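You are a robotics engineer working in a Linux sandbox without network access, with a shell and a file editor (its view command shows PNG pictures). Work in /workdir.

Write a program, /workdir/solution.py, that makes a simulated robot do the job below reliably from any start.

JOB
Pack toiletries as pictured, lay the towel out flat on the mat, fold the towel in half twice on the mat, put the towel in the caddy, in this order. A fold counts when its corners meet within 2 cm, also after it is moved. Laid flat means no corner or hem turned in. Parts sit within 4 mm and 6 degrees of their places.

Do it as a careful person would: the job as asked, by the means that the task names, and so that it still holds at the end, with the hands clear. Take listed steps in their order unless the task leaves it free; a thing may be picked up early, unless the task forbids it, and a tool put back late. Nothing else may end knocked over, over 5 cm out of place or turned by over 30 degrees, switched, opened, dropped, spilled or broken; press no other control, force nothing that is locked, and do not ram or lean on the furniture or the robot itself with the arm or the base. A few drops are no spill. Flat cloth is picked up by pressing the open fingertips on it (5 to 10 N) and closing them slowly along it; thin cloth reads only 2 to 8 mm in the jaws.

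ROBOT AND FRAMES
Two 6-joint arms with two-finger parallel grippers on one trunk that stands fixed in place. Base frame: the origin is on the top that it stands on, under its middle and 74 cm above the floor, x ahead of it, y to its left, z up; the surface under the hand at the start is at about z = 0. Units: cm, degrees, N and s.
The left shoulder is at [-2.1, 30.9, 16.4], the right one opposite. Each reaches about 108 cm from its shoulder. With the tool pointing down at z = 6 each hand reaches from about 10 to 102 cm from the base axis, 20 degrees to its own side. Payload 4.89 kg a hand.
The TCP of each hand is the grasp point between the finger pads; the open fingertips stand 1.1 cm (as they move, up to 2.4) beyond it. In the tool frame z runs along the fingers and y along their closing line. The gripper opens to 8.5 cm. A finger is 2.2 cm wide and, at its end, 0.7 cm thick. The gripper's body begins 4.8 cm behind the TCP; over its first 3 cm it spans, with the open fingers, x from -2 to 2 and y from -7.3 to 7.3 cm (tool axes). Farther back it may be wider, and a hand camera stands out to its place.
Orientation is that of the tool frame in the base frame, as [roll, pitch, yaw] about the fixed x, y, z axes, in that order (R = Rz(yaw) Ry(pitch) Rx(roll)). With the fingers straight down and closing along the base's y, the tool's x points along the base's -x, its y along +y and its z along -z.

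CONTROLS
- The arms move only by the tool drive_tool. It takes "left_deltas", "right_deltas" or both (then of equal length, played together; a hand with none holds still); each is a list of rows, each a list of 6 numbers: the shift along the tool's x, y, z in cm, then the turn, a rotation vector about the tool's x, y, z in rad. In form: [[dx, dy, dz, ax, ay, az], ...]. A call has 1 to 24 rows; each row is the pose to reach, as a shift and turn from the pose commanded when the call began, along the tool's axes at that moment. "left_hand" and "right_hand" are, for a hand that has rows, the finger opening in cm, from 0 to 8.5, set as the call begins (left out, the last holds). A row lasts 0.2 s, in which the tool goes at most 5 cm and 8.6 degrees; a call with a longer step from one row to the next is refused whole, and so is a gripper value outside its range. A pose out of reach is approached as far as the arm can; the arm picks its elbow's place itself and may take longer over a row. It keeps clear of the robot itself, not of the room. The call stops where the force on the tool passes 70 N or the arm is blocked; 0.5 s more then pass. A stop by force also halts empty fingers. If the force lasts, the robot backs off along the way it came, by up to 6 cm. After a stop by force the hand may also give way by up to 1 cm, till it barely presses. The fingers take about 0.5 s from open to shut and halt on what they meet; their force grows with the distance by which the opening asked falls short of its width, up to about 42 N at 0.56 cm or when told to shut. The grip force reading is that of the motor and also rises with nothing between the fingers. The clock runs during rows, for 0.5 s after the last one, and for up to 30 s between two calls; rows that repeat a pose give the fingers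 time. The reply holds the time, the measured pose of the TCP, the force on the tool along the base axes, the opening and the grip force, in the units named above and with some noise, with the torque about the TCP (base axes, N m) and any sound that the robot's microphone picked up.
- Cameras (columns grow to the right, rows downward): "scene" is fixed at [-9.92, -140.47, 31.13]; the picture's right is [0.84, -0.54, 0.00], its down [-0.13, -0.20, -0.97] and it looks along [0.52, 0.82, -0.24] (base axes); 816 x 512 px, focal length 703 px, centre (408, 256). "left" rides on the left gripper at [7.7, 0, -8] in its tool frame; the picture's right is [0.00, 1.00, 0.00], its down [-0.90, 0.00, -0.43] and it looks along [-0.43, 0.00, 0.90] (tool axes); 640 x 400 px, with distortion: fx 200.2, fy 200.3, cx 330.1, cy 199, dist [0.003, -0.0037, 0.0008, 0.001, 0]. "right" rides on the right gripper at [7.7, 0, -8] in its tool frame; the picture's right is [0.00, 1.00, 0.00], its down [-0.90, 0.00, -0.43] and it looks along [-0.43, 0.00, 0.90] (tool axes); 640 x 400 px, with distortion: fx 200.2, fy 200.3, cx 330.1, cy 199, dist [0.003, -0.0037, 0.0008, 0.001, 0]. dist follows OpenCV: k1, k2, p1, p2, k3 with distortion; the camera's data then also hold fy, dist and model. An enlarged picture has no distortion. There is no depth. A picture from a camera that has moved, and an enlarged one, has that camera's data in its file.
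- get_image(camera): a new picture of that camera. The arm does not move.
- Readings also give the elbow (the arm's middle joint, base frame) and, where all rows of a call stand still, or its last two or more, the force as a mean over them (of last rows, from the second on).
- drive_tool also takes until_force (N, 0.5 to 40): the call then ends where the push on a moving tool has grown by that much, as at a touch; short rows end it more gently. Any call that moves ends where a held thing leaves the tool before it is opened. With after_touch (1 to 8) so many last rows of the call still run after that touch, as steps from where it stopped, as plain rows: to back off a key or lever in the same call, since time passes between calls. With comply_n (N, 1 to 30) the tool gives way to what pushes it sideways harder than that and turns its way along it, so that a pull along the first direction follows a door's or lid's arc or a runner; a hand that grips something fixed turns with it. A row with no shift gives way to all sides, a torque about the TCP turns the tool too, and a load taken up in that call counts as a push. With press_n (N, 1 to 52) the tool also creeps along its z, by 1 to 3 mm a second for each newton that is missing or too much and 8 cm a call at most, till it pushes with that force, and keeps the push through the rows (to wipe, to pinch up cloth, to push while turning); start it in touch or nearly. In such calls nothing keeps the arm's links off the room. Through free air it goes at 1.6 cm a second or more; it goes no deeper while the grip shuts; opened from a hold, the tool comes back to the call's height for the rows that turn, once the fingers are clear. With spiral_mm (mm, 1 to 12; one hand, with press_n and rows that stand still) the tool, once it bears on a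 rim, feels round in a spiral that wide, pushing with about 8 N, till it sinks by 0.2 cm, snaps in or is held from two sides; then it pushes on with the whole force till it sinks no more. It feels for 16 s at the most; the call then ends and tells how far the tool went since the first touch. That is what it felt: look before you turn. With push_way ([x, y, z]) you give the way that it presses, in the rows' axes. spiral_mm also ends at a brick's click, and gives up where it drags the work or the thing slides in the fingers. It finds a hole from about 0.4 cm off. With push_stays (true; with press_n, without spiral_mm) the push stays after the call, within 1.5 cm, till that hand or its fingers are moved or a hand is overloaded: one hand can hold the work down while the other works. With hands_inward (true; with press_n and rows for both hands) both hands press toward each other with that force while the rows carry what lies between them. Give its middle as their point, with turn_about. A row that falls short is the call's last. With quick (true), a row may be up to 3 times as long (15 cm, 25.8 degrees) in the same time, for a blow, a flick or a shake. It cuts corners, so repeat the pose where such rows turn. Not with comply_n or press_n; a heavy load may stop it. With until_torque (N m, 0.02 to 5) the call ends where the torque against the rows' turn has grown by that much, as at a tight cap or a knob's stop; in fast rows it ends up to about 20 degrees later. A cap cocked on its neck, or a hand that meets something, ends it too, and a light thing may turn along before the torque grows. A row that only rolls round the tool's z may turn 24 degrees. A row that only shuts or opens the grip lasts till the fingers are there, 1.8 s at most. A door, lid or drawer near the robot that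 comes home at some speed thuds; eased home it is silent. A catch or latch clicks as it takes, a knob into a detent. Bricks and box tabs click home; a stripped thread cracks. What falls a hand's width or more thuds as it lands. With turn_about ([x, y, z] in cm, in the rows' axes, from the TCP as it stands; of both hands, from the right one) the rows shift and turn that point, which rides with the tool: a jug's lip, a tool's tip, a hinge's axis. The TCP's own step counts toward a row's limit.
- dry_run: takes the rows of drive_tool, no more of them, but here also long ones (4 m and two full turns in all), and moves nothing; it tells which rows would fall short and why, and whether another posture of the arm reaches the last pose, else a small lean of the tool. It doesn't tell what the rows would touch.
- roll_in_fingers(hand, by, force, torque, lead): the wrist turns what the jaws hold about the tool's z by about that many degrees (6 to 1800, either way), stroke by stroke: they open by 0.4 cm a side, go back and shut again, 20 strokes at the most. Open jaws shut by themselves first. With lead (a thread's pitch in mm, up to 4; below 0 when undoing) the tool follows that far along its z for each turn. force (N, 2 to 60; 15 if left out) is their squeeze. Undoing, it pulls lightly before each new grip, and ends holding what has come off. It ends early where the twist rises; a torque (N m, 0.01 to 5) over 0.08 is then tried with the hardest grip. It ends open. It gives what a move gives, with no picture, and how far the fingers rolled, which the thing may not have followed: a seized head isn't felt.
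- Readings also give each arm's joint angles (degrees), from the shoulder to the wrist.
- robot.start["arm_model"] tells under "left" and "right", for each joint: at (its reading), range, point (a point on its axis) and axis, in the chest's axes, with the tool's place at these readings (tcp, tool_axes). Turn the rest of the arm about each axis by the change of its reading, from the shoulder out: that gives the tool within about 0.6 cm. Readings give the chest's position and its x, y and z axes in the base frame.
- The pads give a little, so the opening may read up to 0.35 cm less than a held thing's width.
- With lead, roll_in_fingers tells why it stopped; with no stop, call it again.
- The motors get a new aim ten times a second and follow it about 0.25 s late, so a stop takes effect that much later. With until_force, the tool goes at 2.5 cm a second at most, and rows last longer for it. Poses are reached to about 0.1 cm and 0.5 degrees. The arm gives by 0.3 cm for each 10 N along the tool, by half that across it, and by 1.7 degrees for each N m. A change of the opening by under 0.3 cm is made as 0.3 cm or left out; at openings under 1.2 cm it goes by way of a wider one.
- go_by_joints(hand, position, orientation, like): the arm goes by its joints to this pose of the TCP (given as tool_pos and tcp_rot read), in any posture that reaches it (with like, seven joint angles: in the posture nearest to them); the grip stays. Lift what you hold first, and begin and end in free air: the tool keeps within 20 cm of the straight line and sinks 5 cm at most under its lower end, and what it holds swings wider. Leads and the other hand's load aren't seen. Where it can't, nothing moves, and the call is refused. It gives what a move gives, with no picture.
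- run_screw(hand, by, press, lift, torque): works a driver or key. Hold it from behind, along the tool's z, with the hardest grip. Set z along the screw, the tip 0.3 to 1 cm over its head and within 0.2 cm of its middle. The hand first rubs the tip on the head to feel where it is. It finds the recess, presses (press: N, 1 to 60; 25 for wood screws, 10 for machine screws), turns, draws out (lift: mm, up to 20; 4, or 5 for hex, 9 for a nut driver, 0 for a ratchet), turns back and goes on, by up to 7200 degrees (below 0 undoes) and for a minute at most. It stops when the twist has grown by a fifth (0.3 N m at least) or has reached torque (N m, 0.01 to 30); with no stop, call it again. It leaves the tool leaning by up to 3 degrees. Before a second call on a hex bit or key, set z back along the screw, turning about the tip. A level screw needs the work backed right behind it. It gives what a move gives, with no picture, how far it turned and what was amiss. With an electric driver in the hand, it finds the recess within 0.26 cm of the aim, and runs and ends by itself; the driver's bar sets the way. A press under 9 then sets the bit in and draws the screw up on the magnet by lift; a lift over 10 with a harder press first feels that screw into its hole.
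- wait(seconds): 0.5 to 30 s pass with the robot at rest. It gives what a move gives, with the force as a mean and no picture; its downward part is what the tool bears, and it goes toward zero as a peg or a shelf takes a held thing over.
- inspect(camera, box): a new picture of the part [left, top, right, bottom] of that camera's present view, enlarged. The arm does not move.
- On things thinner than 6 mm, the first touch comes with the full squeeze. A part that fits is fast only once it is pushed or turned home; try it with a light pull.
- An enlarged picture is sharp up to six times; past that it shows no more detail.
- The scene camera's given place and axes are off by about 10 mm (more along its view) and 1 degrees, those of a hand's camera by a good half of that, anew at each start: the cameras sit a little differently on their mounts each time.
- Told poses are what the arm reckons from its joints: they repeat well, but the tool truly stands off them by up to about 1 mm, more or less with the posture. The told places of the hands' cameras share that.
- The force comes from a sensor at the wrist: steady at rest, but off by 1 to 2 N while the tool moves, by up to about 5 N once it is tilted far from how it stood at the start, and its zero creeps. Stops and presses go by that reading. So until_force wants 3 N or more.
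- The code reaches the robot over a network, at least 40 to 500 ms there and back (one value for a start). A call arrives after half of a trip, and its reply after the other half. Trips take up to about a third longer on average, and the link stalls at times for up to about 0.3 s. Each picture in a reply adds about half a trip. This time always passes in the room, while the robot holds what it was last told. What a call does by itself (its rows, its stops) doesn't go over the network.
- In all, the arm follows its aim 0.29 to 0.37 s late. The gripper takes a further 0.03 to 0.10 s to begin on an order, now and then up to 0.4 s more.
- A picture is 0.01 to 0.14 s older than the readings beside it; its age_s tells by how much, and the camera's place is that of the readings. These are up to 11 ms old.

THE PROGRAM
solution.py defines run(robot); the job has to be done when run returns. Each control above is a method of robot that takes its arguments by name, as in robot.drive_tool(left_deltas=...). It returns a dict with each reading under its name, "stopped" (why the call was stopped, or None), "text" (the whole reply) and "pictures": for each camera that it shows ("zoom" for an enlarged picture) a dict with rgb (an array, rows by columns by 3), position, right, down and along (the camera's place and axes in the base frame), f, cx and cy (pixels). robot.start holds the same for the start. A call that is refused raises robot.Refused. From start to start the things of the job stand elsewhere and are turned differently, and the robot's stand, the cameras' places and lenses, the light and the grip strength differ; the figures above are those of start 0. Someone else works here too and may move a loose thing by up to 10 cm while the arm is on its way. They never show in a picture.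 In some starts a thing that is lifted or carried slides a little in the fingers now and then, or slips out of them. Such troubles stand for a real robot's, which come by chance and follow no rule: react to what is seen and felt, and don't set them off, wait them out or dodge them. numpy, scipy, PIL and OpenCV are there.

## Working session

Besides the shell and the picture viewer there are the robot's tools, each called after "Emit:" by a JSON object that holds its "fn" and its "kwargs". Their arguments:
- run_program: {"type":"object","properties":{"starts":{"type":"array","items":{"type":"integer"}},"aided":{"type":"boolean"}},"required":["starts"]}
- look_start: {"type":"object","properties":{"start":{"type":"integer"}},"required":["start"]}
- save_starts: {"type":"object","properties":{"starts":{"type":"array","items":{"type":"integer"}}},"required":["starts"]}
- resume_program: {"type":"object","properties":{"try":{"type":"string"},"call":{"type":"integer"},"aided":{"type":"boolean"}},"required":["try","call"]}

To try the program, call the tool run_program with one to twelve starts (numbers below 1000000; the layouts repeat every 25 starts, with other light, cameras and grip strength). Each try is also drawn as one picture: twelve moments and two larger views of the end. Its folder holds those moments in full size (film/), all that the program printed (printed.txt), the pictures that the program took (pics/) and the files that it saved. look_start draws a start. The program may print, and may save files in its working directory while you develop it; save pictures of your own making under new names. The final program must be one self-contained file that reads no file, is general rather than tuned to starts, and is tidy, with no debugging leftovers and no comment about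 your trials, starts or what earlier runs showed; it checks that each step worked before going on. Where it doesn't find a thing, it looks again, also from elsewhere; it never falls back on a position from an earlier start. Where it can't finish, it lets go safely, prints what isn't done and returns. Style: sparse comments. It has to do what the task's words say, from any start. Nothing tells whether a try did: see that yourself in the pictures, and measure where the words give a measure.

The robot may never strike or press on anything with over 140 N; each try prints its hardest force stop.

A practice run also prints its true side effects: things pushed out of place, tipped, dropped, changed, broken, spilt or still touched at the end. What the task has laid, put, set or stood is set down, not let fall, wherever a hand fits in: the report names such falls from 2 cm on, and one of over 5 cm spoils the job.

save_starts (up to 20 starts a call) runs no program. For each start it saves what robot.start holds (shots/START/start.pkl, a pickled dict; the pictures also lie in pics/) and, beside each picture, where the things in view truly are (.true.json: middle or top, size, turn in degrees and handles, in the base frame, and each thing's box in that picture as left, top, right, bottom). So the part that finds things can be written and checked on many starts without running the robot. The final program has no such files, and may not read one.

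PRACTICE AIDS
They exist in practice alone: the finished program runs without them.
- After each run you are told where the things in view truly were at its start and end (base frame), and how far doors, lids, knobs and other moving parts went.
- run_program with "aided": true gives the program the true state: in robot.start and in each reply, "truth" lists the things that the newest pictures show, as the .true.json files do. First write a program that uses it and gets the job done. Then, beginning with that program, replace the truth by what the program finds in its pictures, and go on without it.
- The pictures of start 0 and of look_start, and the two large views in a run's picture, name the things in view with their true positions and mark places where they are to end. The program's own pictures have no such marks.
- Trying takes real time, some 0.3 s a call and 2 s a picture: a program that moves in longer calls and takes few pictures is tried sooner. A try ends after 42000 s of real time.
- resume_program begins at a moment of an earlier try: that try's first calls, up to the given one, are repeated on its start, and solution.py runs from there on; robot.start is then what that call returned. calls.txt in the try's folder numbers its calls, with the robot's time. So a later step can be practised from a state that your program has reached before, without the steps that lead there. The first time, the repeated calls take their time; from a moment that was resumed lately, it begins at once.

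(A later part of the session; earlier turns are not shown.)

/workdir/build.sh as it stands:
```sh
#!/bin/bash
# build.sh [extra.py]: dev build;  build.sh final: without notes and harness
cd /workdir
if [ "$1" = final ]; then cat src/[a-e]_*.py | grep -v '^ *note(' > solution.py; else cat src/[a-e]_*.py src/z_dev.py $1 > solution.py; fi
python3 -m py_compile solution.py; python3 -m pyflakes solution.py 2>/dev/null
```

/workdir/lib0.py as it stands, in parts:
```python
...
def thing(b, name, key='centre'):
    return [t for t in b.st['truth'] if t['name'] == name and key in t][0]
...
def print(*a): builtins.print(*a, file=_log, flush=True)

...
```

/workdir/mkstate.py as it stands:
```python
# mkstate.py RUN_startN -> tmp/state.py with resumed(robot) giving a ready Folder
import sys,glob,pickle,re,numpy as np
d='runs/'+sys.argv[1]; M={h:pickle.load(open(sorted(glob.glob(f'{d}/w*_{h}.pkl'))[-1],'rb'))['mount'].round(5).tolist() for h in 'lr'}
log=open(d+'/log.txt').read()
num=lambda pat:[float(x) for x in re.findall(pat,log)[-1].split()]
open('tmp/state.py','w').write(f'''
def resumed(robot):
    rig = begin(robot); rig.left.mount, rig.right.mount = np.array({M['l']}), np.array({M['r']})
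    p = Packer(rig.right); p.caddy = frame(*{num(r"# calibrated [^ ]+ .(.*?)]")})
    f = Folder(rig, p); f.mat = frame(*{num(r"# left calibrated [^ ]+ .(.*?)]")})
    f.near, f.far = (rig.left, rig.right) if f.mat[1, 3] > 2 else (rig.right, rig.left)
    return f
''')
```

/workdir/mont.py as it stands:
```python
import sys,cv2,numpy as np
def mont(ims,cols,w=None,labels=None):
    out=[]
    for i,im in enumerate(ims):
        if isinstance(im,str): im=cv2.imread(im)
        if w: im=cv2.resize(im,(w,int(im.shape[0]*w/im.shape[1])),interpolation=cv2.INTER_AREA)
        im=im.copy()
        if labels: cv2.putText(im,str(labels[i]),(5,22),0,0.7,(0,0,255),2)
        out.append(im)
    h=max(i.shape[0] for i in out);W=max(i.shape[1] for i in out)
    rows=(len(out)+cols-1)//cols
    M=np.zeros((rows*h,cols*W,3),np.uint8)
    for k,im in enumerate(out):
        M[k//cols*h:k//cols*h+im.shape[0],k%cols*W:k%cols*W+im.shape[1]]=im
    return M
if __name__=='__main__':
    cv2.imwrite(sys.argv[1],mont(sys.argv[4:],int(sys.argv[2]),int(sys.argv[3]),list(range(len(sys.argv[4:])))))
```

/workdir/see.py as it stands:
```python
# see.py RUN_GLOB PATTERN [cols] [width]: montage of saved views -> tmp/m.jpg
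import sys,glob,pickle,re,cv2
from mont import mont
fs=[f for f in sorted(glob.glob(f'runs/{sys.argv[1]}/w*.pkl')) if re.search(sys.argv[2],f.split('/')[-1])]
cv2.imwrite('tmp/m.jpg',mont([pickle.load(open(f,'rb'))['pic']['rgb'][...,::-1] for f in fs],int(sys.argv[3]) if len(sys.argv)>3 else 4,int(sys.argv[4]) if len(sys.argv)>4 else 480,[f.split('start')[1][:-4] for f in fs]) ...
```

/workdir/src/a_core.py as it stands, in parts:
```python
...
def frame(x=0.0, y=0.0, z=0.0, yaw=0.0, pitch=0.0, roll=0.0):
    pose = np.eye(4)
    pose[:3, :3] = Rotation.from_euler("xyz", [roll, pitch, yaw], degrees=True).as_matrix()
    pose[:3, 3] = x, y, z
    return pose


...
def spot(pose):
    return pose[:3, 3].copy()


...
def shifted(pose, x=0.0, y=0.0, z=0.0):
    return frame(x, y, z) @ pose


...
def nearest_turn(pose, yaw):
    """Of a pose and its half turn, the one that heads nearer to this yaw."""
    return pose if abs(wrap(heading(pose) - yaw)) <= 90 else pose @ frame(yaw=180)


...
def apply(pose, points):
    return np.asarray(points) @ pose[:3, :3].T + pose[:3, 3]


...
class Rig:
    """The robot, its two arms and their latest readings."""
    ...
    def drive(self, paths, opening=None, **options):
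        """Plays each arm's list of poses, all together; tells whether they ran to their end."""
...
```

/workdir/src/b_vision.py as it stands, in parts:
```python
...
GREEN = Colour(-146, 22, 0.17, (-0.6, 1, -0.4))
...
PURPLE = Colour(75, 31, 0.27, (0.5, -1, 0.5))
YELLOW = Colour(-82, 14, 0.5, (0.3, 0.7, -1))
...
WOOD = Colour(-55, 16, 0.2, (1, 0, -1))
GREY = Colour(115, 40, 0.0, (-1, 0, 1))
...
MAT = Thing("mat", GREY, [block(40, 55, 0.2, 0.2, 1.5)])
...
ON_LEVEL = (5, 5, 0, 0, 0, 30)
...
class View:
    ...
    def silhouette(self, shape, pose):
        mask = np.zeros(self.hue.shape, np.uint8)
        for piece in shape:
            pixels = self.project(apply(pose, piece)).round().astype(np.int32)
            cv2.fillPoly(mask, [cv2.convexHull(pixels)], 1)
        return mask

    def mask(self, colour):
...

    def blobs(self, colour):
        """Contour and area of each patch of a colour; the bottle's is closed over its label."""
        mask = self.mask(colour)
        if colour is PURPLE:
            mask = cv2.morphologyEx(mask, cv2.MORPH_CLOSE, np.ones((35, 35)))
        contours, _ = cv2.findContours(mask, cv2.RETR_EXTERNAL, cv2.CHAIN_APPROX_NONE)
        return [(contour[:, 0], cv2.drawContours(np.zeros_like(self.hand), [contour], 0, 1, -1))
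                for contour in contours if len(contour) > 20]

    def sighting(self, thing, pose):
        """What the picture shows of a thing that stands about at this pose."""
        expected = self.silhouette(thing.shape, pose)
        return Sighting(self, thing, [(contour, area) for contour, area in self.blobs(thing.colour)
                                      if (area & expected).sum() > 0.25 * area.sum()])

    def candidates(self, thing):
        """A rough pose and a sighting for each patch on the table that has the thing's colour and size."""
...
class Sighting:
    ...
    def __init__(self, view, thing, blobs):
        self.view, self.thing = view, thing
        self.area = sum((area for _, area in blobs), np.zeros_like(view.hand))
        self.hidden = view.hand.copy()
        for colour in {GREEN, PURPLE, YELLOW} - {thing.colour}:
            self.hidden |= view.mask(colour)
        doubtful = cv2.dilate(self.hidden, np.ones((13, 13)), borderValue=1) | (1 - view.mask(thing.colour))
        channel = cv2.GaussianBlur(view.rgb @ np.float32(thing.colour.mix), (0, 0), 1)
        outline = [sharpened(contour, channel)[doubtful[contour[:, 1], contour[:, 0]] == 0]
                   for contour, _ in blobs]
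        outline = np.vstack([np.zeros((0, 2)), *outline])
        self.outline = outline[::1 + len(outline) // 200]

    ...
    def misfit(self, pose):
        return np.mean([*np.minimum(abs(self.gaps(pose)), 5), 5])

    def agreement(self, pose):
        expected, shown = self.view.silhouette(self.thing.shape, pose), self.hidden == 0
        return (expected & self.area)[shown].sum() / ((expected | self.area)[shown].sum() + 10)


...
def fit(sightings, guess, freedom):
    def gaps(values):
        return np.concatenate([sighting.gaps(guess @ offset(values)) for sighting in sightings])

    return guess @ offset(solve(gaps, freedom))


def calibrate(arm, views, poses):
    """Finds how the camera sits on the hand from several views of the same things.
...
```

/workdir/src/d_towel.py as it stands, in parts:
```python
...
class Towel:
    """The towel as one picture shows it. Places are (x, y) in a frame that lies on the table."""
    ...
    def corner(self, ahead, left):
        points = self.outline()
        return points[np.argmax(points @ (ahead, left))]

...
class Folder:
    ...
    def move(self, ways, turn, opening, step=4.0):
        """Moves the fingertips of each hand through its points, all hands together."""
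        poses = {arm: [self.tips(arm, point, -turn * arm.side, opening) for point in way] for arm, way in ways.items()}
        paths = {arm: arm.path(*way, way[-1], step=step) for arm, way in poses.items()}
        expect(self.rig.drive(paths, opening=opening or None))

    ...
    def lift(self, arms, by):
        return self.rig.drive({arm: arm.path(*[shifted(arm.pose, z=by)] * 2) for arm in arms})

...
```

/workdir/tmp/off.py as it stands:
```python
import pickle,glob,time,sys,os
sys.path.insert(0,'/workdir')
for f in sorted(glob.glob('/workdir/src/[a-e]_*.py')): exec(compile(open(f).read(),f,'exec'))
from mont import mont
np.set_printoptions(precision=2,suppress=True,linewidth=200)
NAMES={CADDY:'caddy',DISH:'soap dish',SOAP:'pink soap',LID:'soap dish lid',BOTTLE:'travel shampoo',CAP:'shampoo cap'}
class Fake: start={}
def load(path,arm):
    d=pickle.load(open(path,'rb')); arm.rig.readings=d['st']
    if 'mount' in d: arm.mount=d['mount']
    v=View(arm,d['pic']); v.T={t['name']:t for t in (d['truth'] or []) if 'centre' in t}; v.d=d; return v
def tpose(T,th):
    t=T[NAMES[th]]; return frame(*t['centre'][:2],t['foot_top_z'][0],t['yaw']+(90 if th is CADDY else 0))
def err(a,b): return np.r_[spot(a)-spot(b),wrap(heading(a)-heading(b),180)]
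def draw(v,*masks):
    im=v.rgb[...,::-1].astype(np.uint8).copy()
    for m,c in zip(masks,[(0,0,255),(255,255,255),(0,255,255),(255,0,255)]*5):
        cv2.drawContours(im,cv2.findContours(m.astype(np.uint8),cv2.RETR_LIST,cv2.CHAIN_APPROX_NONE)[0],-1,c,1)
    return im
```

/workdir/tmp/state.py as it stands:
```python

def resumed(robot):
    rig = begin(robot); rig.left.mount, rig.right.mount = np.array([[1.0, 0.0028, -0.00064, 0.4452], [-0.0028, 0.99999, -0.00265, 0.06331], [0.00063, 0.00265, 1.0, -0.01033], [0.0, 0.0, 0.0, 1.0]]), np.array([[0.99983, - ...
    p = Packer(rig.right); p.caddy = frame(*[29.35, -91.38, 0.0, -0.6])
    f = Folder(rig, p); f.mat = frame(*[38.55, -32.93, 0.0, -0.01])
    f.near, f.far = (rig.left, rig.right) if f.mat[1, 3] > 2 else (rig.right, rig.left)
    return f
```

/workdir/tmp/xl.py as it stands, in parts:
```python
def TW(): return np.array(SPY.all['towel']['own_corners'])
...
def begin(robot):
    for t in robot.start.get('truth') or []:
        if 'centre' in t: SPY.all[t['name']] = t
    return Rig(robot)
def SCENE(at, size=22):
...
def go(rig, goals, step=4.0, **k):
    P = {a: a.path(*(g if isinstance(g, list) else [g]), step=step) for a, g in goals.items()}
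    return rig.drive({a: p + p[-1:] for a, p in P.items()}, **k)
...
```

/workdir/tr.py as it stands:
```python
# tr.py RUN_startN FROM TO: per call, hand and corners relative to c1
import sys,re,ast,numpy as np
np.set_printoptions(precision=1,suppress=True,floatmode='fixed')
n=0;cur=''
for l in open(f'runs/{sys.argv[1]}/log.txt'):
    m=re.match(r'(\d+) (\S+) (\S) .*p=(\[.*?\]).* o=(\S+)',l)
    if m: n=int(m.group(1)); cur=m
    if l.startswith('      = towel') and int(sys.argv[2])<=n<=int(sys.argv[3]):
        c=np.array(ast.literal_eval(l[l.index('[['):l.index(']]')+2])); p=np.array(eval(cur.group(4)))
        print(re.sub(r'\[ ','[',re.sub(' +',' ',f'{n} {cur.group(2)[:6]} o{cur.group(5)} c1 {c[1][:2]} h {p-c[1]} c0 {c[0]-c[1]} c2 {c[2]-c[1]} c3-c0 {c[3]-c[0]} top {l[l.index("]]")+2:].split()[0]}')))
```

Emit:
{"fn": "resume_program", "kwargs": {"try": "032_start0", "call": 69, "aided": true}}

```text
start 0: the program ran to its end; ended at 247 s after 33 calls; force stops 0; side effects: none; picture: runs/034_start0/film.png
truly, at the start (base frame, cm): caddy middle [29.3, -91.4, 1.6], turned -90.0 degrees; soap dish middle [29.2, -68.5, 1.3], turned -92.0 degrees; pink soap middle [37.7, -68.8, 1.6], turned -87.0 degrees; travel shampoo middle [43.5, -77.0, 5.1], turned -2.0 degrees; soap dish lid middle [46.0, -69.0, 1.5], turned -92.0 degrees; shampoo cap middle [32.5, -76.7, 1.3], turned 88.0 degrees; towel middle [33.1, -20.4, 0.4], its own corners [[21.3, 3.8, 0.3], [17.3, -40.1, 0.5], [44.6, -43.6, 0.4], [48.3, -0.3, 0.3]], 100% lying open; mat top [38.5, -33.0, 0.2], turned -90.0 degrees; caddy top [24.6, -91.4, 0.4], turned -90.0 degrees; mosquito trap middle [47.0, 4.5, 6.8], turned -90.0 degrees; emergency lantern middle [47.3, 16.4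, 7.5], turned -90.0 degrees; white toiletry tray middle [37.6, -71.3, 0.6], turned -92.0 degrees; green lead middle [32.0, 13.8, 0.2]; wifi router middle [48.1, 27.8, 7.3], turned -90.0 degrees; yellow lead middle [22.5, 10.3, 0.2]
truly, at the end (base frame, cm): caddy middle [29.3, -91.4, 1.6], turned -90.0 degrees; soap dish middle [29.2, -68.5, 1.3], turned -92.0 degrees; pink soap middle [37.7, -68.8, 1.6], turned -87.0 degrees; travel shampoo middle [43.5, -77.0, 5.1], turned -2.0 degrees; soap dish lid middle [46.0, -69.0, 1.5], turned -92.0 degrees; shampoo cap middle [32.5, -76.7, 1.3], turned 88.0 degrees; towel middle [33.9, -42.5, 1.4], its own corners [[26.8, -52.9, 2.1], [27.6, -52.1, 0.4], [27.5, -52.8, 1.0], [27.8, -53.8, 1.4]], 27% lying open; mat top [38.5, -33.0, 0.2], turned -90.0 degrees; caddy top [24.6, -91.4, 0.4], turned -90.0 degrees; white toiletry tray middle [37.6, -71.3, 0.6], turned -92.0 degrees; charging chart middle [63.9, 39.0, 18.7], turned -90.0 degrees; wifi router middle [48.1, 27.8, 7.3], turned -90.0 degrees; green small plug middle [34.2, 28.5, 0.5], turned 0.0 degrees; green wide plug middle [29.8, 28.6, 0.5], turned 0.0 degrees; yellow small plug middle [24.7, 24.2, 0.6], turned 0.0 degrees; emergency lantern middle [47.3, 16.4, 7.5], turned -90.0 degrees
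```

```bash
cd /workdir; python3 tr.py 034_start0 0 100; python3 see.py "034_*" "scene|dev_run" 3 520
```

```text
1 park o7.99 c1 [27.4 -53.8] h [8.6 98.8 31.5] c0 [1.0 43.9 0.0] c2 [0.0 -0.6 0.8] c3-c0 [0.2 -1.3 1.3] top 1.8
10 pinch o0.89 c1 [27.6 -52.1] h [7.9 38.0 2.7] c0 [3.1 43.1 -0.1] c2 [0.0 -0.7 0.8] c3-c0 [0.2 -0.8 0.7] top 2.8
11 lift o0.85 c1 [27.6 -52.1] h [7.9 38.0 3.0] c0 [3.0 43.1 -0.1] c2 [0.0 -0.7 0.8] c3-c0 [0.3 -0.8 0.8] top 3.0
12 dev_ru o0.85 c1 [27.6 -52.1] h [6.9 6.7 7.0] c0 [1.8 11.3 2.5] c2 [0.0 -0.7 0.8] c3-c0 [0.6 -0.2 2.2] top 6.8
15 dev_ru o4.51 c1 [27.6 -52.1] h [6.9 6.7 7.0] c0 [-0.5 9.2 2.8] c2 [-0.1 -0.7 0.7] c3-c0 [0.4 -2.9 2.3] top 5.6
20 dev_ru o5.51 c1 [27.6 -52.1] h [6.7 9.2 4.3] c0 [1.0 5.3 7.4] c2 [-0.1 -0.7 0.6] c3-c0 [-0.8 -7.0 -6.4] top 7.8
20 dev_ru o5.51 c1 [27.6 -52.1] h [6.7 9.2 4.3] c0 [-0.8 -0.8 1.7] c2 [-0.1 -0.7 0.6] c3-c0 [1.0 -0.9 -0.7] top 3.7
11
```

View /workdir/tmp/m.jpg

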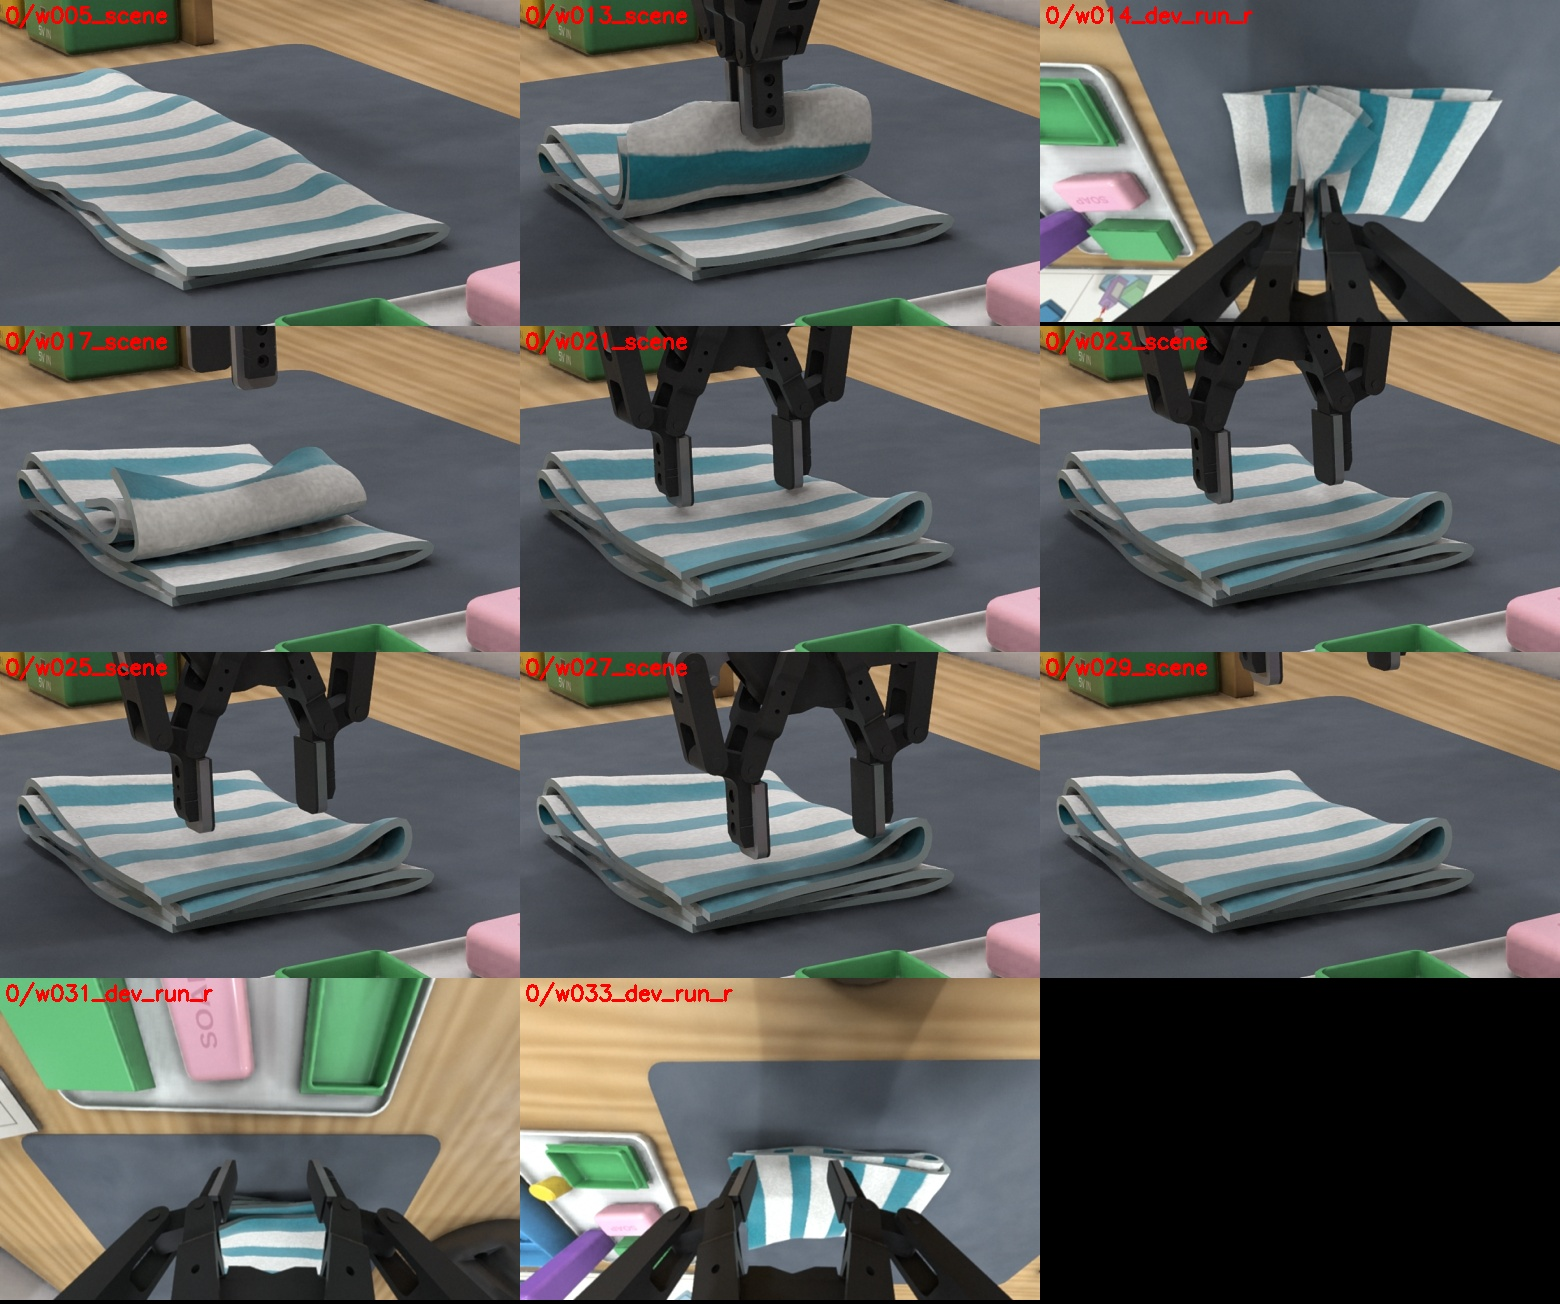

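```bash
cd /workdir
cat > tmp/x8.py <<'E'
def dev_run(robot):
    rig = begin(robot); L, R = rig.left, rig.right; A = (L, R)
    at = spot(R.pose) + (0, 6, -2)
    def S(): SCENE(at, 14)
    go(rig, {a: shifted(a.pose, x=0.3, y=0.3 * a.side, z=3.5) for a in A}, step=0.6); S()
    rig.drive({a: [a.pose] for a in A}, opening=8.5); S()
    go(rig, {a: shifted(a.pose, z=4) for a in A}); S()
E
./build.sh "tmp/ids.py tmp/xl.py tmp/x8.py"
```

```text
(no output)
```

Emit:
{"fn": "resume_program", "kwargs": {"try": "032_start6", "call": 50, "aided": true}}

```text
start 6: the program ran to its end; ended at 116 s after 7 calls; force stops 0; side effects: none; picture: runs/035_start6/film.png
truly, at the start (base frame, cm): caddy middle [34.5, -92.2, 1.6], turned -89.0 degrees; soap dish middle [30.7, -69.4, 1.3], turned -89.0 degrees; pink soap middle [39.2, -69.3, 1.6], turned -84.0 degrees; travel shampoo middle [45.3, -77.4, 5.1], turned 1.0 degrees; soap dish lid middle [47.5, -69.3, 1.5], turned -89.0 degrees; shampoo cap middle [34.3, -77.5, 1.3], turned 91.0 degrees; towel middle [34.6, -21.3, 0.4], its own corners [[21.6, 2.2, 1.0], [19.6, -41.8, 0.4], [47.1, -44.2, 0.4], [49.1, -0.2, 0.3]], 100% lying open; mat top [38.5, -33.0, 0.2], turned -90.0 degrees; caddy top [29.8, -92.3, 0.4], turned -89.0 degrees; mosquito trap middle [47.0, 4.5, 6.8], turned -90.0 degrees; emergency lantern middle [47.3, 16.4, 7.5], turned -90.0 degrees; green lead middle [32.0, 13.8, 0.2]; yellow lead middle [22.5, 10.3, 0.2]; wifi router middle [48.1, 27.8, 7.3], turned -90.0 degrees; white toiletry tray middle [39.2, -71.8, 0.6], turned -89.0 degrees; green small plug middle [34.2, 28.5, 0.5], turned 0.0 degrees
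truly, at the end (base frame, cm): caddy middle [34.5, -92.2, 1.6], turned -89.0 degrees; soap dish middle [30.7, -69.4, 1.3], turned -89.0 degrees; pink soap middle [39.2, -69.3, 1.6], turned -84.0 degrees; travel shampoo middle [45.3, -77.4, 5.1], turned 1.0 degrees; soap dish lid middle [47.5, -69.3, 1.5], turned -89.0 degrees; shampoo cap middle [34.3, -77.5, 1.3], turned 91.0 degrees; towel middle [37.0, -31.4, 1.0], its own corners [[29.8, -8.7, 0.5], [28.8, -52.7, 0.4], [40.1, -52.4, 2.1], [39.2, -10.2, 1.7]], 52% lying open; mat top [38.5, -33.0, 0.2], turned -90.0 degrees; caddy top [29.8, -92.3, 0.4], turned -89.0 degrees; mosquito trap middle [47.0, 4.5, 6.8], turned -90.0 degrees; white toiletry tray middle [39.2, -71.8, 0.6], turned -89.0 degrees; green lead middle [32.0, 13.8, 0.2]; yellow lead middle [22.5, 10.3, 0.2]; yellow small plug middle [24.7, 24.2, 0.6], turned 0.0 degrees; caddy leaflet middle [64.6, -82.0, 13.3], turned -90.0 degrees; wifi router middle [48.1, 27.8, 7.3], turned -90.0 degrees
```

```bash
cd /workdir; python3 see.py "035_*" scene 3 520; grep "= towel" runs/035_start6/log.txt
```

```text
3
      = towel [[29.9, -8.8, 0.5], [28.8, -52.8, 0.4], [37.5, -53.6, 5.2], [38.5, -9.5, 4.9]] 8.0 0.51
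      = towel [[29.8, -8.7, 0.5], [28.8, -52.7, 0.4], [40.1, -52.4, 2.1], [39.2, -10.2, 1.7]] 4.3 0.52
```

View /workdir/tmp/m.jpg

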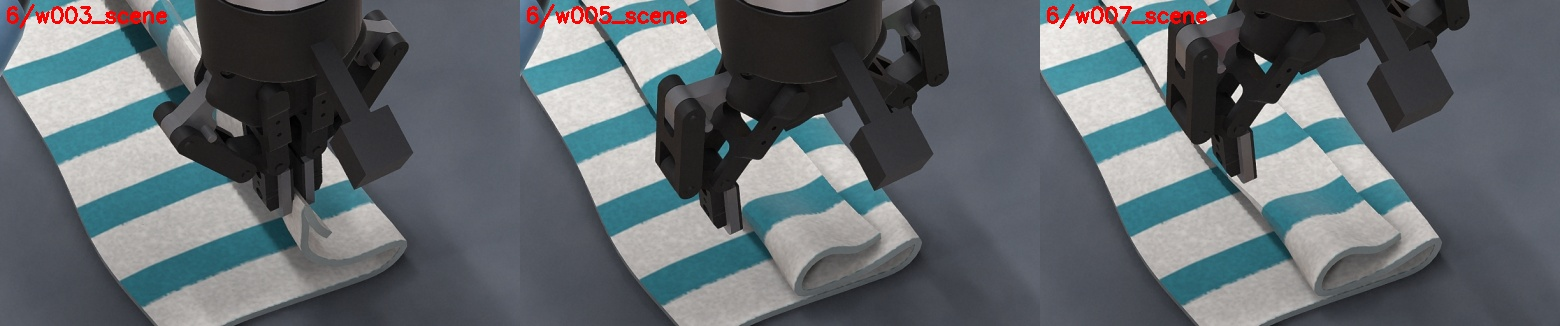

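```bash
cd /workdir && python3 mkstate.py 032_start6; cat > tmp/x8.py <<'E'
def dev_run(robot):
    f = resumed(robot); rig = f.rig; L, R = rig.left, rig.right; A = (L, R)
    at = spot(R.pose) + (0, 8, -2)
    def S(): SCENE(at, 15)
    rig.drive({a: [a.pose] for a in A}, opening=4.5); f.lift(A, 4); S()
    c = apply(inv(f.mat), TW())
    st = {L: c[0, :2] - (0, 7), R: c[1, :2] + (0, 7)}
    for k, (x, z) in enumerate([(11.5, 7), (11.5, 2.3), (9.5, 2.0), (8, 2.0), (6.5, 2.6), (5, 3), (2, 3)]):
        f.move({a: [(st[a][0] + x, st[a][1], z)] for a in A}, 0, 8, 4 if k < 1 else 0.9)
        if k > 1: S()
E
./build.sh "tmp/ids.py tmp/xl.py tmp/state.py tmp/x8.py"
```

```text
(no output)
```

Emit:
{"fn": "resume_program", "kwargs": {"try": "032_start6", "call": 50, "aided": true}}

```text
start 6: the program ran to its end; ended at 127 s after 16 calls; force stops 0; side effects: striped towel is still touched; picture: runs/036_start6/film.png
truly, at the start (base frame, cm): caddy middle [34.5, -92.2, 1.6], turned -89.0 degrees; soap dish middle [30.7, -69.4, 1.3], turned -89.0 degrees; pink soap middle [39.2, -69.3, 1.6], turned -84.0 degrees; travel shampoo middle [45.3, -77.4, 5.1], turned 1.0 degrees; soap dish lid middle [47.5, -69.3, 1.5], turned -89.0 degrees; shampoo cap middle [34.3, -77.5, 1.3], turned 91.0 degrees; towel middle [34.6, -21.3, 0.4], its own corners [[21.6, 2.2, 1.0], [19.6, -41.8, 0.4], [47.1, -44.2, 0.4], [49.1, -0.2, 0.3]], 100% lying open; mat top [38.5, -33.0, 0.2], turned -90.0 degrees; caddy top [29.8, -92.3, 0.4], turned -89.0 degrees; mosquito trap middle [47.0, 4.5, 6.8], turned -90.0 degrees; emergency lantern middle [47.3, 16.4, 7.5], turned -90.0 degrees; green lead middle [32.0, 13.8, 0.2]; yellow lead middle [22.5, 10.3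, 0.2]; wifi router middle [48.1, 27.8, 7.3], turned -90.0 degrees; white toiletry tray middle [39.2, -71.8, 0.6], turned -89.0 degrees; green small plug middle [34.2, 28.5, 0.5], turned 0.0 degrees
truly, at the end (base frame, cm): caddy middle [34.5, -92.2, 1.6], turned -89.0 degrees; soap dish middle [30.7, -69.4, 1.3], turned -89.0 degrees; pink soap middle [39.2, -69.3, 1.6], turned -84.0 degrees; travel shampoo middle [45.3, -77.4, 5.1], turned 1.0 degrees; soap dish lid middle [47.5, -69.3, 1.5], turned -89.0 degrees; shampoo cap middle [34.3, -77.5, 1.3], turned 91.0 degrees; towel middle [36.3, -31.7, 1.0], its own corners [[30.0, -8.8, 0.5], [28.8, -52.8, 0.4], [35.8, -53.2, 2.3], [35.8, -10.6, 1.9]], 50% lying open; caddy top [29.8, -92.3, 0.4], turned -89.0 degrees; mosquito trap middle [47.0, 4.5, 6.8], turned -90.0 degrees; white toiletry tray middle [39.2, -71.8, 0.6], turned -89.0 degrees; yellow lead middle [22.5, 10.3, 0.2]; green lead middle [32.0, 13.8, 0.2]; emergency lantern middle [47.3, 16.4, 7.5], turned -90.0 degrees; yellow small plug middle [24.7, 24.2, 0.6], turned 0.0 degrees; yellow wide plug middle [20.3, 24.2, 0.5], turned 0.0 degrees
```

```bash
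cd /workdir && python3 see.py "036_*" scene 3 520; grep "= towel" runs/036_start6/log.txt
```

```text
6
      = towel [[30.1, -8.8, 0.5], [28.8, -52.8, 0.4], [37.6, -53.3, 1.7], [38.5, -10.1, 1.9]] 4.1 0.52
      = towel [[30.1, -8.8, 0.5], [28.8, -52.8, 0.4], [36.8, -53.3, 1.7], [37.3, -10.2, 1.8]] 3.7 0.52
      = towel [[30.0, -8.8, 0.5], [28.8, -52.8, 0.4], [35.8, -53.2, 2.3], [36.8, -10.2, 2.0]] 3.9 0.51
      = towel [[30.0, -8.8, 0.5], [28.8, -52.8, 0.4], [35.8, -53.2, 2.3], [36.1, -10.7, 2.0]] 3.5 0.5
      = towel [[30.0, -8.8, 0.5], [28.8, -52.8, 0.4], [35.8, -53.2, 2.3], [35.8, -10.6, 1.9]] 2.7 0.5
```

View /workdir/tmp/m.jpg

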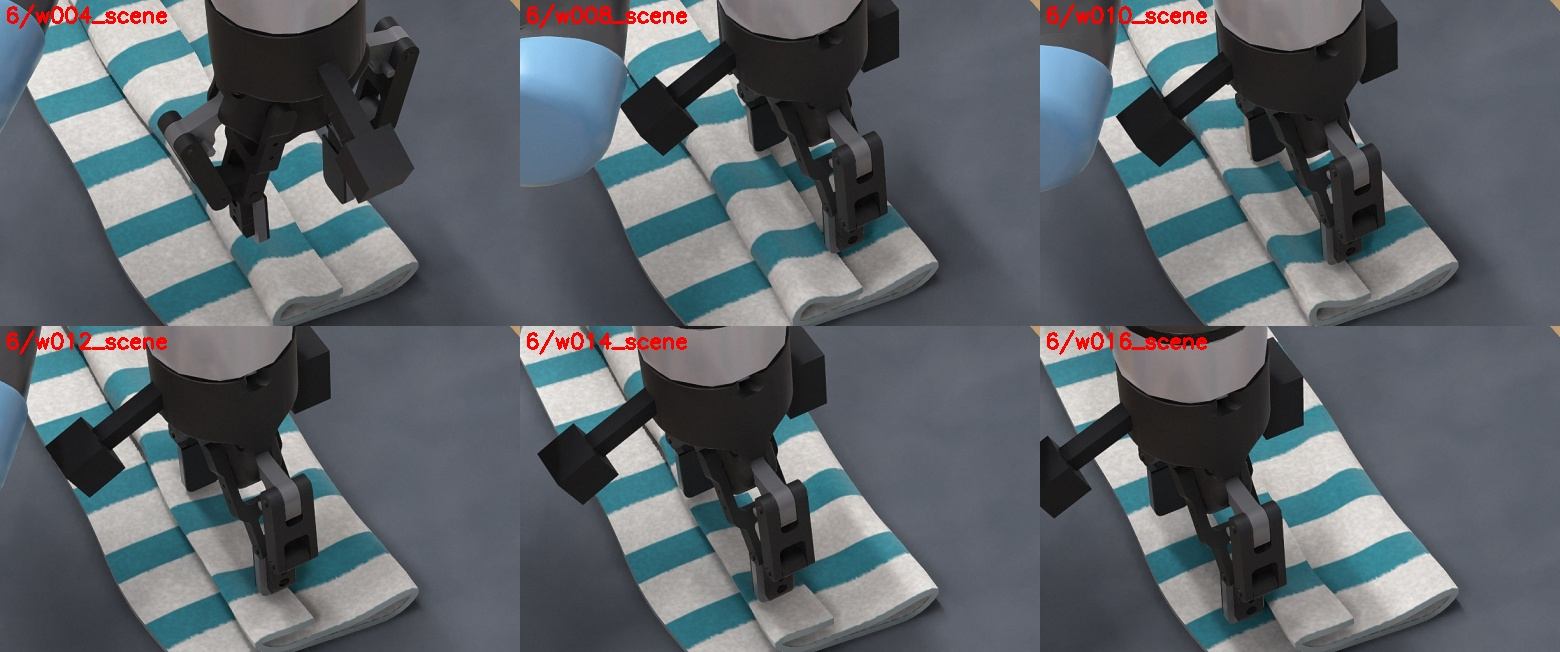

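```bash
cd /workdir && sed -i 's/enumerate(\[.*\]):/enumerate([(11.5, 7), (11.3, 2.3), (10.3, 1.5), (6.8, 1.5), (5.5, 2.6), (4.3, 3.2), (1.5, 3)]):/' tmp/x8.py && ./build.sh "tmp/ids.py tmp/xl.py tmp/state.py tmp/x8.py"
```

```text
(no output)
```

Emit:
{"fn": "resume_program", "kwargs": {"try": "032_start6", "call": 50, "aided": true}}

```text
start 6: the program ran to its end; ended at 127 s after 16 calls; force stops 0; side effects: none; picture: runs/037_start6/film.png
truly, at the start (base frame, cm): caddy middle [34.5, -92.2, 1.6], turned -89.0 degrees; soap dish middle [30.7, -69.4, 1.3], turned -89.0 degrees; pink soap middle [39.2, -69.3, 1.6], turned -84.0 degrees; travel shampoo middle [45.3, -77.4, 5.1], turned 1.0 degrees; soap dish lid middle [47.5, -69.3, 1.5], turned -89.0 degrees; shampoo cap middle [34.3, -77.5, 1.3], turned 91.0 degrees; towel middle [34.6, -21.3, 0.4], its own corners [[21.6, 2.2, 1.0], [19.6, -41.8, 0.4], [47.1, -44.2, 0.4], [49.1, -0.2, 0.3]], 100% lying open; mat top [38.5, -33.0, 0.2], turned -90.0 degrees; caddy top [29.8, -92.3, 0.4], turned -89.0 degrees; mosquito trap middle [47.0, 4.5, 6.8], turned -90.0 degrees; emergency lantern middle [47.3, 16.4, 7.5], turned -90.0 degrees; green lead middle [32.0, 13.8, 0.2]; yellow lead middle [22.5, 10.3, 0.2]; wifi router middle [48.1, 27.8, 7.3], turned -90.0 degrees; white toiletry tray middle [39.2, -71.8, 0.6], turned -89.0 degrees; green small plug middle [34.2, 28.5, 0.5], turned 0.0 degrees
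truly, at the end (base frame, cm): caddy middle [34.5, -92.2, 1.6], turned -89.0 degrees; soap dish middle [30.7, -69.4, 1.3], turned -89.0 degrees; pink soap middle [39.2, -69.3, 1.6], turned -84.0 degrees; travel shampoo middle [45.3, -77.4, 5.1], turned 1.0 degrees; soap dish lid middle [47.5, -69.3, 1.5], turned -89.0 degrees; shampoo cap middle [34.3, -77.5, 1.3], turned 91.0 degrees; towel middle [34.6, -31.5, 0.8], its own corners [[28.9, -8.8, 0.5], [27.9, -52.7, 0.4], [27.4, -52.8, 1.1], [28.2, -10.4, 1.0]], 52% lying open; caddy top [29.8, -92.3, 0.4], turned -89.0 degrees; mosquito trap middle [47.0, 4.5, 6.8], turned -90.0 degrees; yellow lead middle [22.5, 10.3, 0.2]; white toiletry tray middle [39.2, -71.8, 0.6], turned -89.0 degrees; green lead middle [32.0, 13.8, 0.2]; emergency lantern middle [47.3, 16.4, 7.5], turned -90.0 degrees; yellow small plug middle [24.7, 24.2, 0.6], turned 0.0 degrees; yellow wide plug middle [20.3, 24.2, 0.5], turned 0.0 degrees
```

```bash
cd /workdir && python3 see.py "037_*" scene 3 520; grep "= towel" runs/037_start6/log.txt
```

```text
6
      = towel [[30.1, -8.8, 0.5], [28.8, -52.8, 0.4], [37.6, -53.3, 1.7], [38.5, -10.1, 1.9]] 4.1 0.52
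      = towel [[29.1, -8.8, 0.5], [27.9, -52.7, 0.5], [33.7, -52.8, 3.6], [35.4, -10.2, 1.9]] 4.2 0.51
      = towel [[28.9, -8.8, 0.5], [27.9, -52.7, 0.5], [30.8, -52.8, 4.7], [34.1, -10.4, 3.0]] 4.7 0.5
      = towel [[28.9, -8.8, 0.5], [27.9, -52.7, 0.4], [27.4, -52.8, 1.1], [28.2, -10.4, 1.0]] 1.8 0.52
```

View /workdir/tmp/m.jpg

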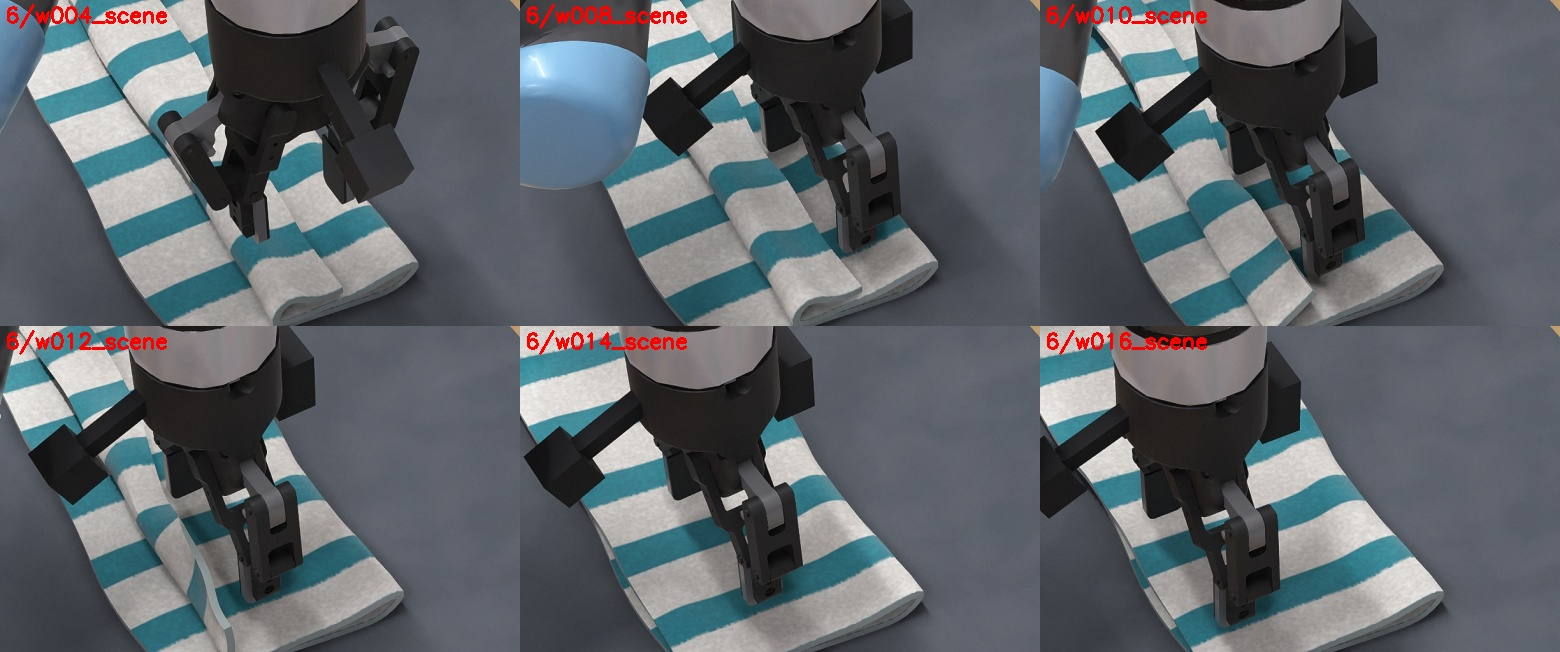

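```bash
cd /workdir
cat > tmp/t17.py <<'E'
exec(open('/workdir/tmp/off.py').read())
def note(*a): pass
rig=Rig(Fake); ims=[]
for d in sorted(glob.glob('/workdir/runs/%s_*'%sys.argv[1])):
    out=[]
    for f in sorted(glob.glob(d+'/w*_aim_*.pkl'))[:2]+sorted(glob.glob(d+'/w*_look_closely_*.pkl'))[:2]:
        arm=rig.left if f.endswith('l.pkl') else rig.right; v=load(f,arm); c=np.array(v.T['towel']['own_corners'])
        base=frame(38.5,c[:2,1].mean()); ah=-1 if 'aim' in f else 1
        k={(-1,1):0,(-1,-1):1,(1,-1):2,(1,1):3}[ah,arm.side]
        out.append(f"{arm.name[0]}{k} {apply(base,(*Towel(v,base,.5).corner(ah,arm.side),0))[:2]-c[k,:2]}")
    print(d[-7:],*sorted(out))
    if len(ims)<6:
      for f in sorted(glob.glob(d+'/w*_find_mat_l.pkl')):
        v=load(f,rig.left); y=round(c[:2,1].mean()-1); y=min((-33,-3,7,17,22),key=lambda a:abs(a-y)); s=v.sighting(MAT,frame(38.5,y)); im=draw(v,v.silhouette(MAT.shape,frame(38.5,y)))
        for p in s.outline: cv2.circle(im,tuple(p.round().astype(int)),3,(0,255,0),-1)
        ims.append(im)
cv2.imwrite('/workdir/tmp/m.jpg',mont(ims,3,520))
E
python3 tmp/t17.py 032
```

```text
_start0 l0 [-0.15 -0.07] l3 [ 0.14 -0.03] r1 [-0.01  0.19] r2 [0.08 0.09]
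start19 l0 [-0.29 -0.22] l3 [ 0.29 -0.34] r1 [-0.05  0.08] r2 [-0.1   0.09]
start22 l0 [-0.67 -0.03] l3 [-0.38  0.22] r1 [-0.03 -0.  ] r2 [-0.08  0.1 ]
_start3 l0 [-0.26 -0.14] l3 [0.14 0.01] r1 [-0.08  0.15] r2 [-0.18  0.14]
_start6 l0 [-0.15 -0.1 ] l3 [ 0.16 -0.03] r1 [0.09 0.09] r2 [-0.02  0.07]
_start8 l0 [-0.17 -0.15] l3 [ 0.23 -0.18] r1 [-0.07  0.1 ] r2 [-0.12  0.1 ]
```

View /workdir/tmp/m.jpg

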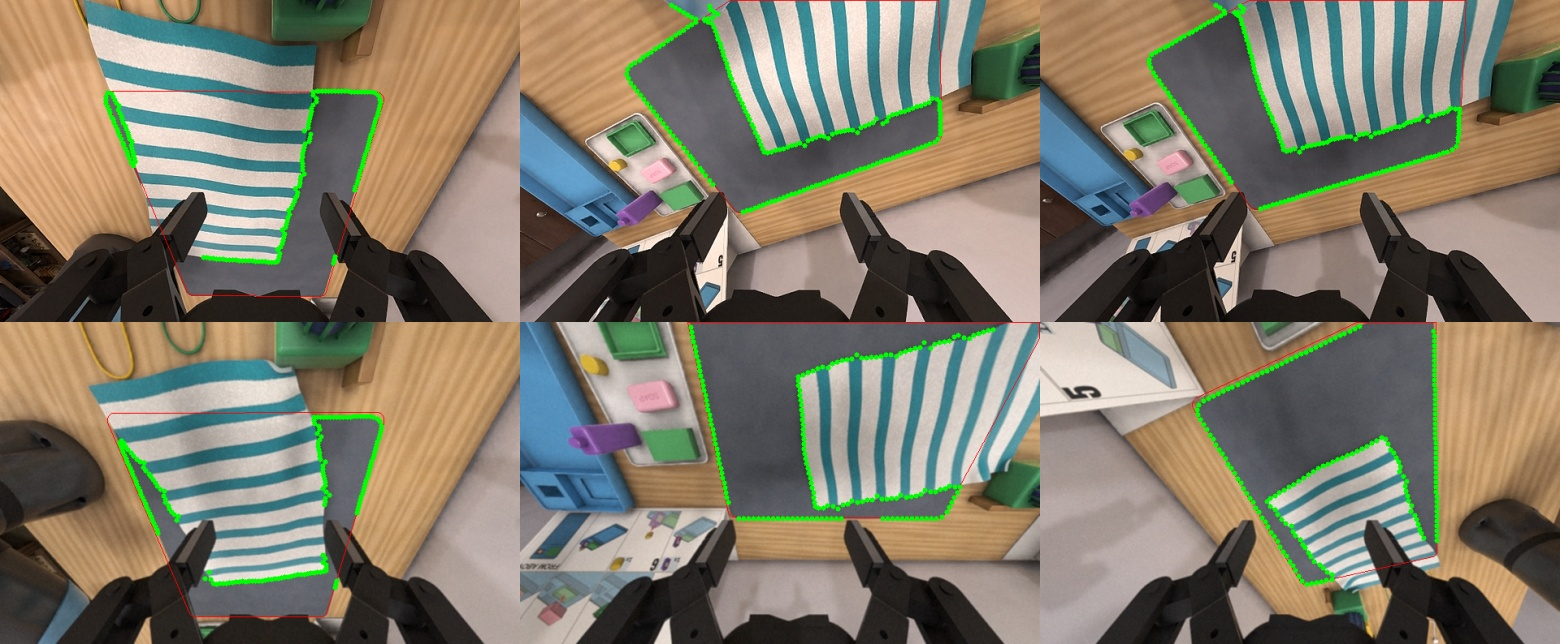

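```bash
cd /workdir && python3 - <<'E'
import re
p='src/b_vision.py'; s=open(p).read()
s=s.replace('''        self.hidden = view.hand.copy()
        for colour in {GREEN, PURPLE, YELLOW} - {thing.colour}:
            self.hidden |= view.mask(colour)
''','''        self.hidden = view.hand | view.covering(thing)
''')
s=s.replace('''    def blobs(self, colour):''','''    def covering(self, thing):
        """Where other things may be in front of this one."""
        if thing is MAT:
            return cv2.morphologyEx(1 - (self.mask(GREY) | self.mask(WOOD)), cv2.MORPH_OPEN, np.ones((9, 9)))
        return np.max([self.mask(colour) for colour in {GREEN, PURPLE, YELLOW} - {thing.colour}], 0)

    def blobs(self, colour):''')
open(p,'w').write(s)
E
cat > tmp/t18.py <<'E'
exec(open('/workdir/tmp/off.py').read())
def note(*a): pass
rig=Rig(Fake)
for d in sorted(glob.glob('/workdir/runs/%s_*'%sys.argv[1])):
    v=load(sorted(glob.glob(d+'/w*_find_mat_r.pkl'))[-1],rig.right)
    for rough, sighting in v.candidates(MAT):
        pose = fit([sighting], nearest_turn(rough @ frame(yaw=90), 0), ON_LEVEL); s=v.sighting(MAT,pose); print(d[-7:],spot(pose),'%.2f %.2f'%(s.agreement(pose),s.misfit(pose)),end=' ')
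    views=[v]+[load(f,rig.left) for f in sorted(glob.glob(d+'/w*_find_mat_l.pkl'))]
    found,gap=calibrate(rig.left,views,{MAT:pose}); M=rig.left.mount.copy(); print('gap %.2f'%gap,spot(found[MAT]),spot(M),end=' ')
    for f in sorted(glob.glob(d+'/w*_aim_l.pkl'))[:1]+sorted(glob.glob(d+'/w*_look_closely_l.pkl'))[:1]:
        v=load(f,rig.left); rig.left.mount=M; c=np.array(v.T['towel']['own_corners'])
        base=frame(38.5,c[:2,1].mean()); ah=-1 if 'aim' in f else 1
        print(apply(base,(*Towel(v,base,.5).corner(ah,1),0))[:2]-c[0 if ah<0 else 3,:2],end='')
    print()
E
python3 tmp/t18.py 032
```

```text
_start0 [ 38.56 -32.81   0.  ] 0.97 0.36 gap 0.26 [ 38.56 -32.83   0.  ] [ 0.5  -0.03 -0.04] [-0.08  0.04][0.2  0.04]
start19 [ 47.27 -61.77   0.  ] 0.93 5.00 start19 [38.7  22.11  0.  ] 0.96 0.50 gap 0.94 [38.5  21.97  0.  ] [ 0.01 -0.53 -0.54] [-0.26 -0.2 ][ 0.3  -0.32]
start22 [38.5   7.13  0.  ] 0.96 0.44 gap 0.67 [38.38  7.03  0.  ] [ 0.9   0.4  -0.29] [-0.31 -0.11][-0.02  0.02]
_start3 [ 48.74 -66.8    0.  ] 0.91 5.00 _start3 [38.63 17.26  0.  ] 0.97 0.40 gap 1.27 [38.45 17.01  0.  ] [-0.07 -0.15 -0.13] [-0.21 -0.13][0.18 0.01]
_start6 [ 38.8  -32.82   0.  ] 0.96 0.51 gap 0.59 [ 38.75 -32.82   0.  ] [ 0.32 -0.28 -1.69] [ 0.02 -0.14][ 0.28 -0.02]
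_start8 [38.53 -2.85  0.  ] 0.97 0.36 gap 0.47 [38.51 -3.01  0.  ] [ 0.4  -0.11  0.36] [-0.08 -0.14][ 0.31 -0.2 ]
```

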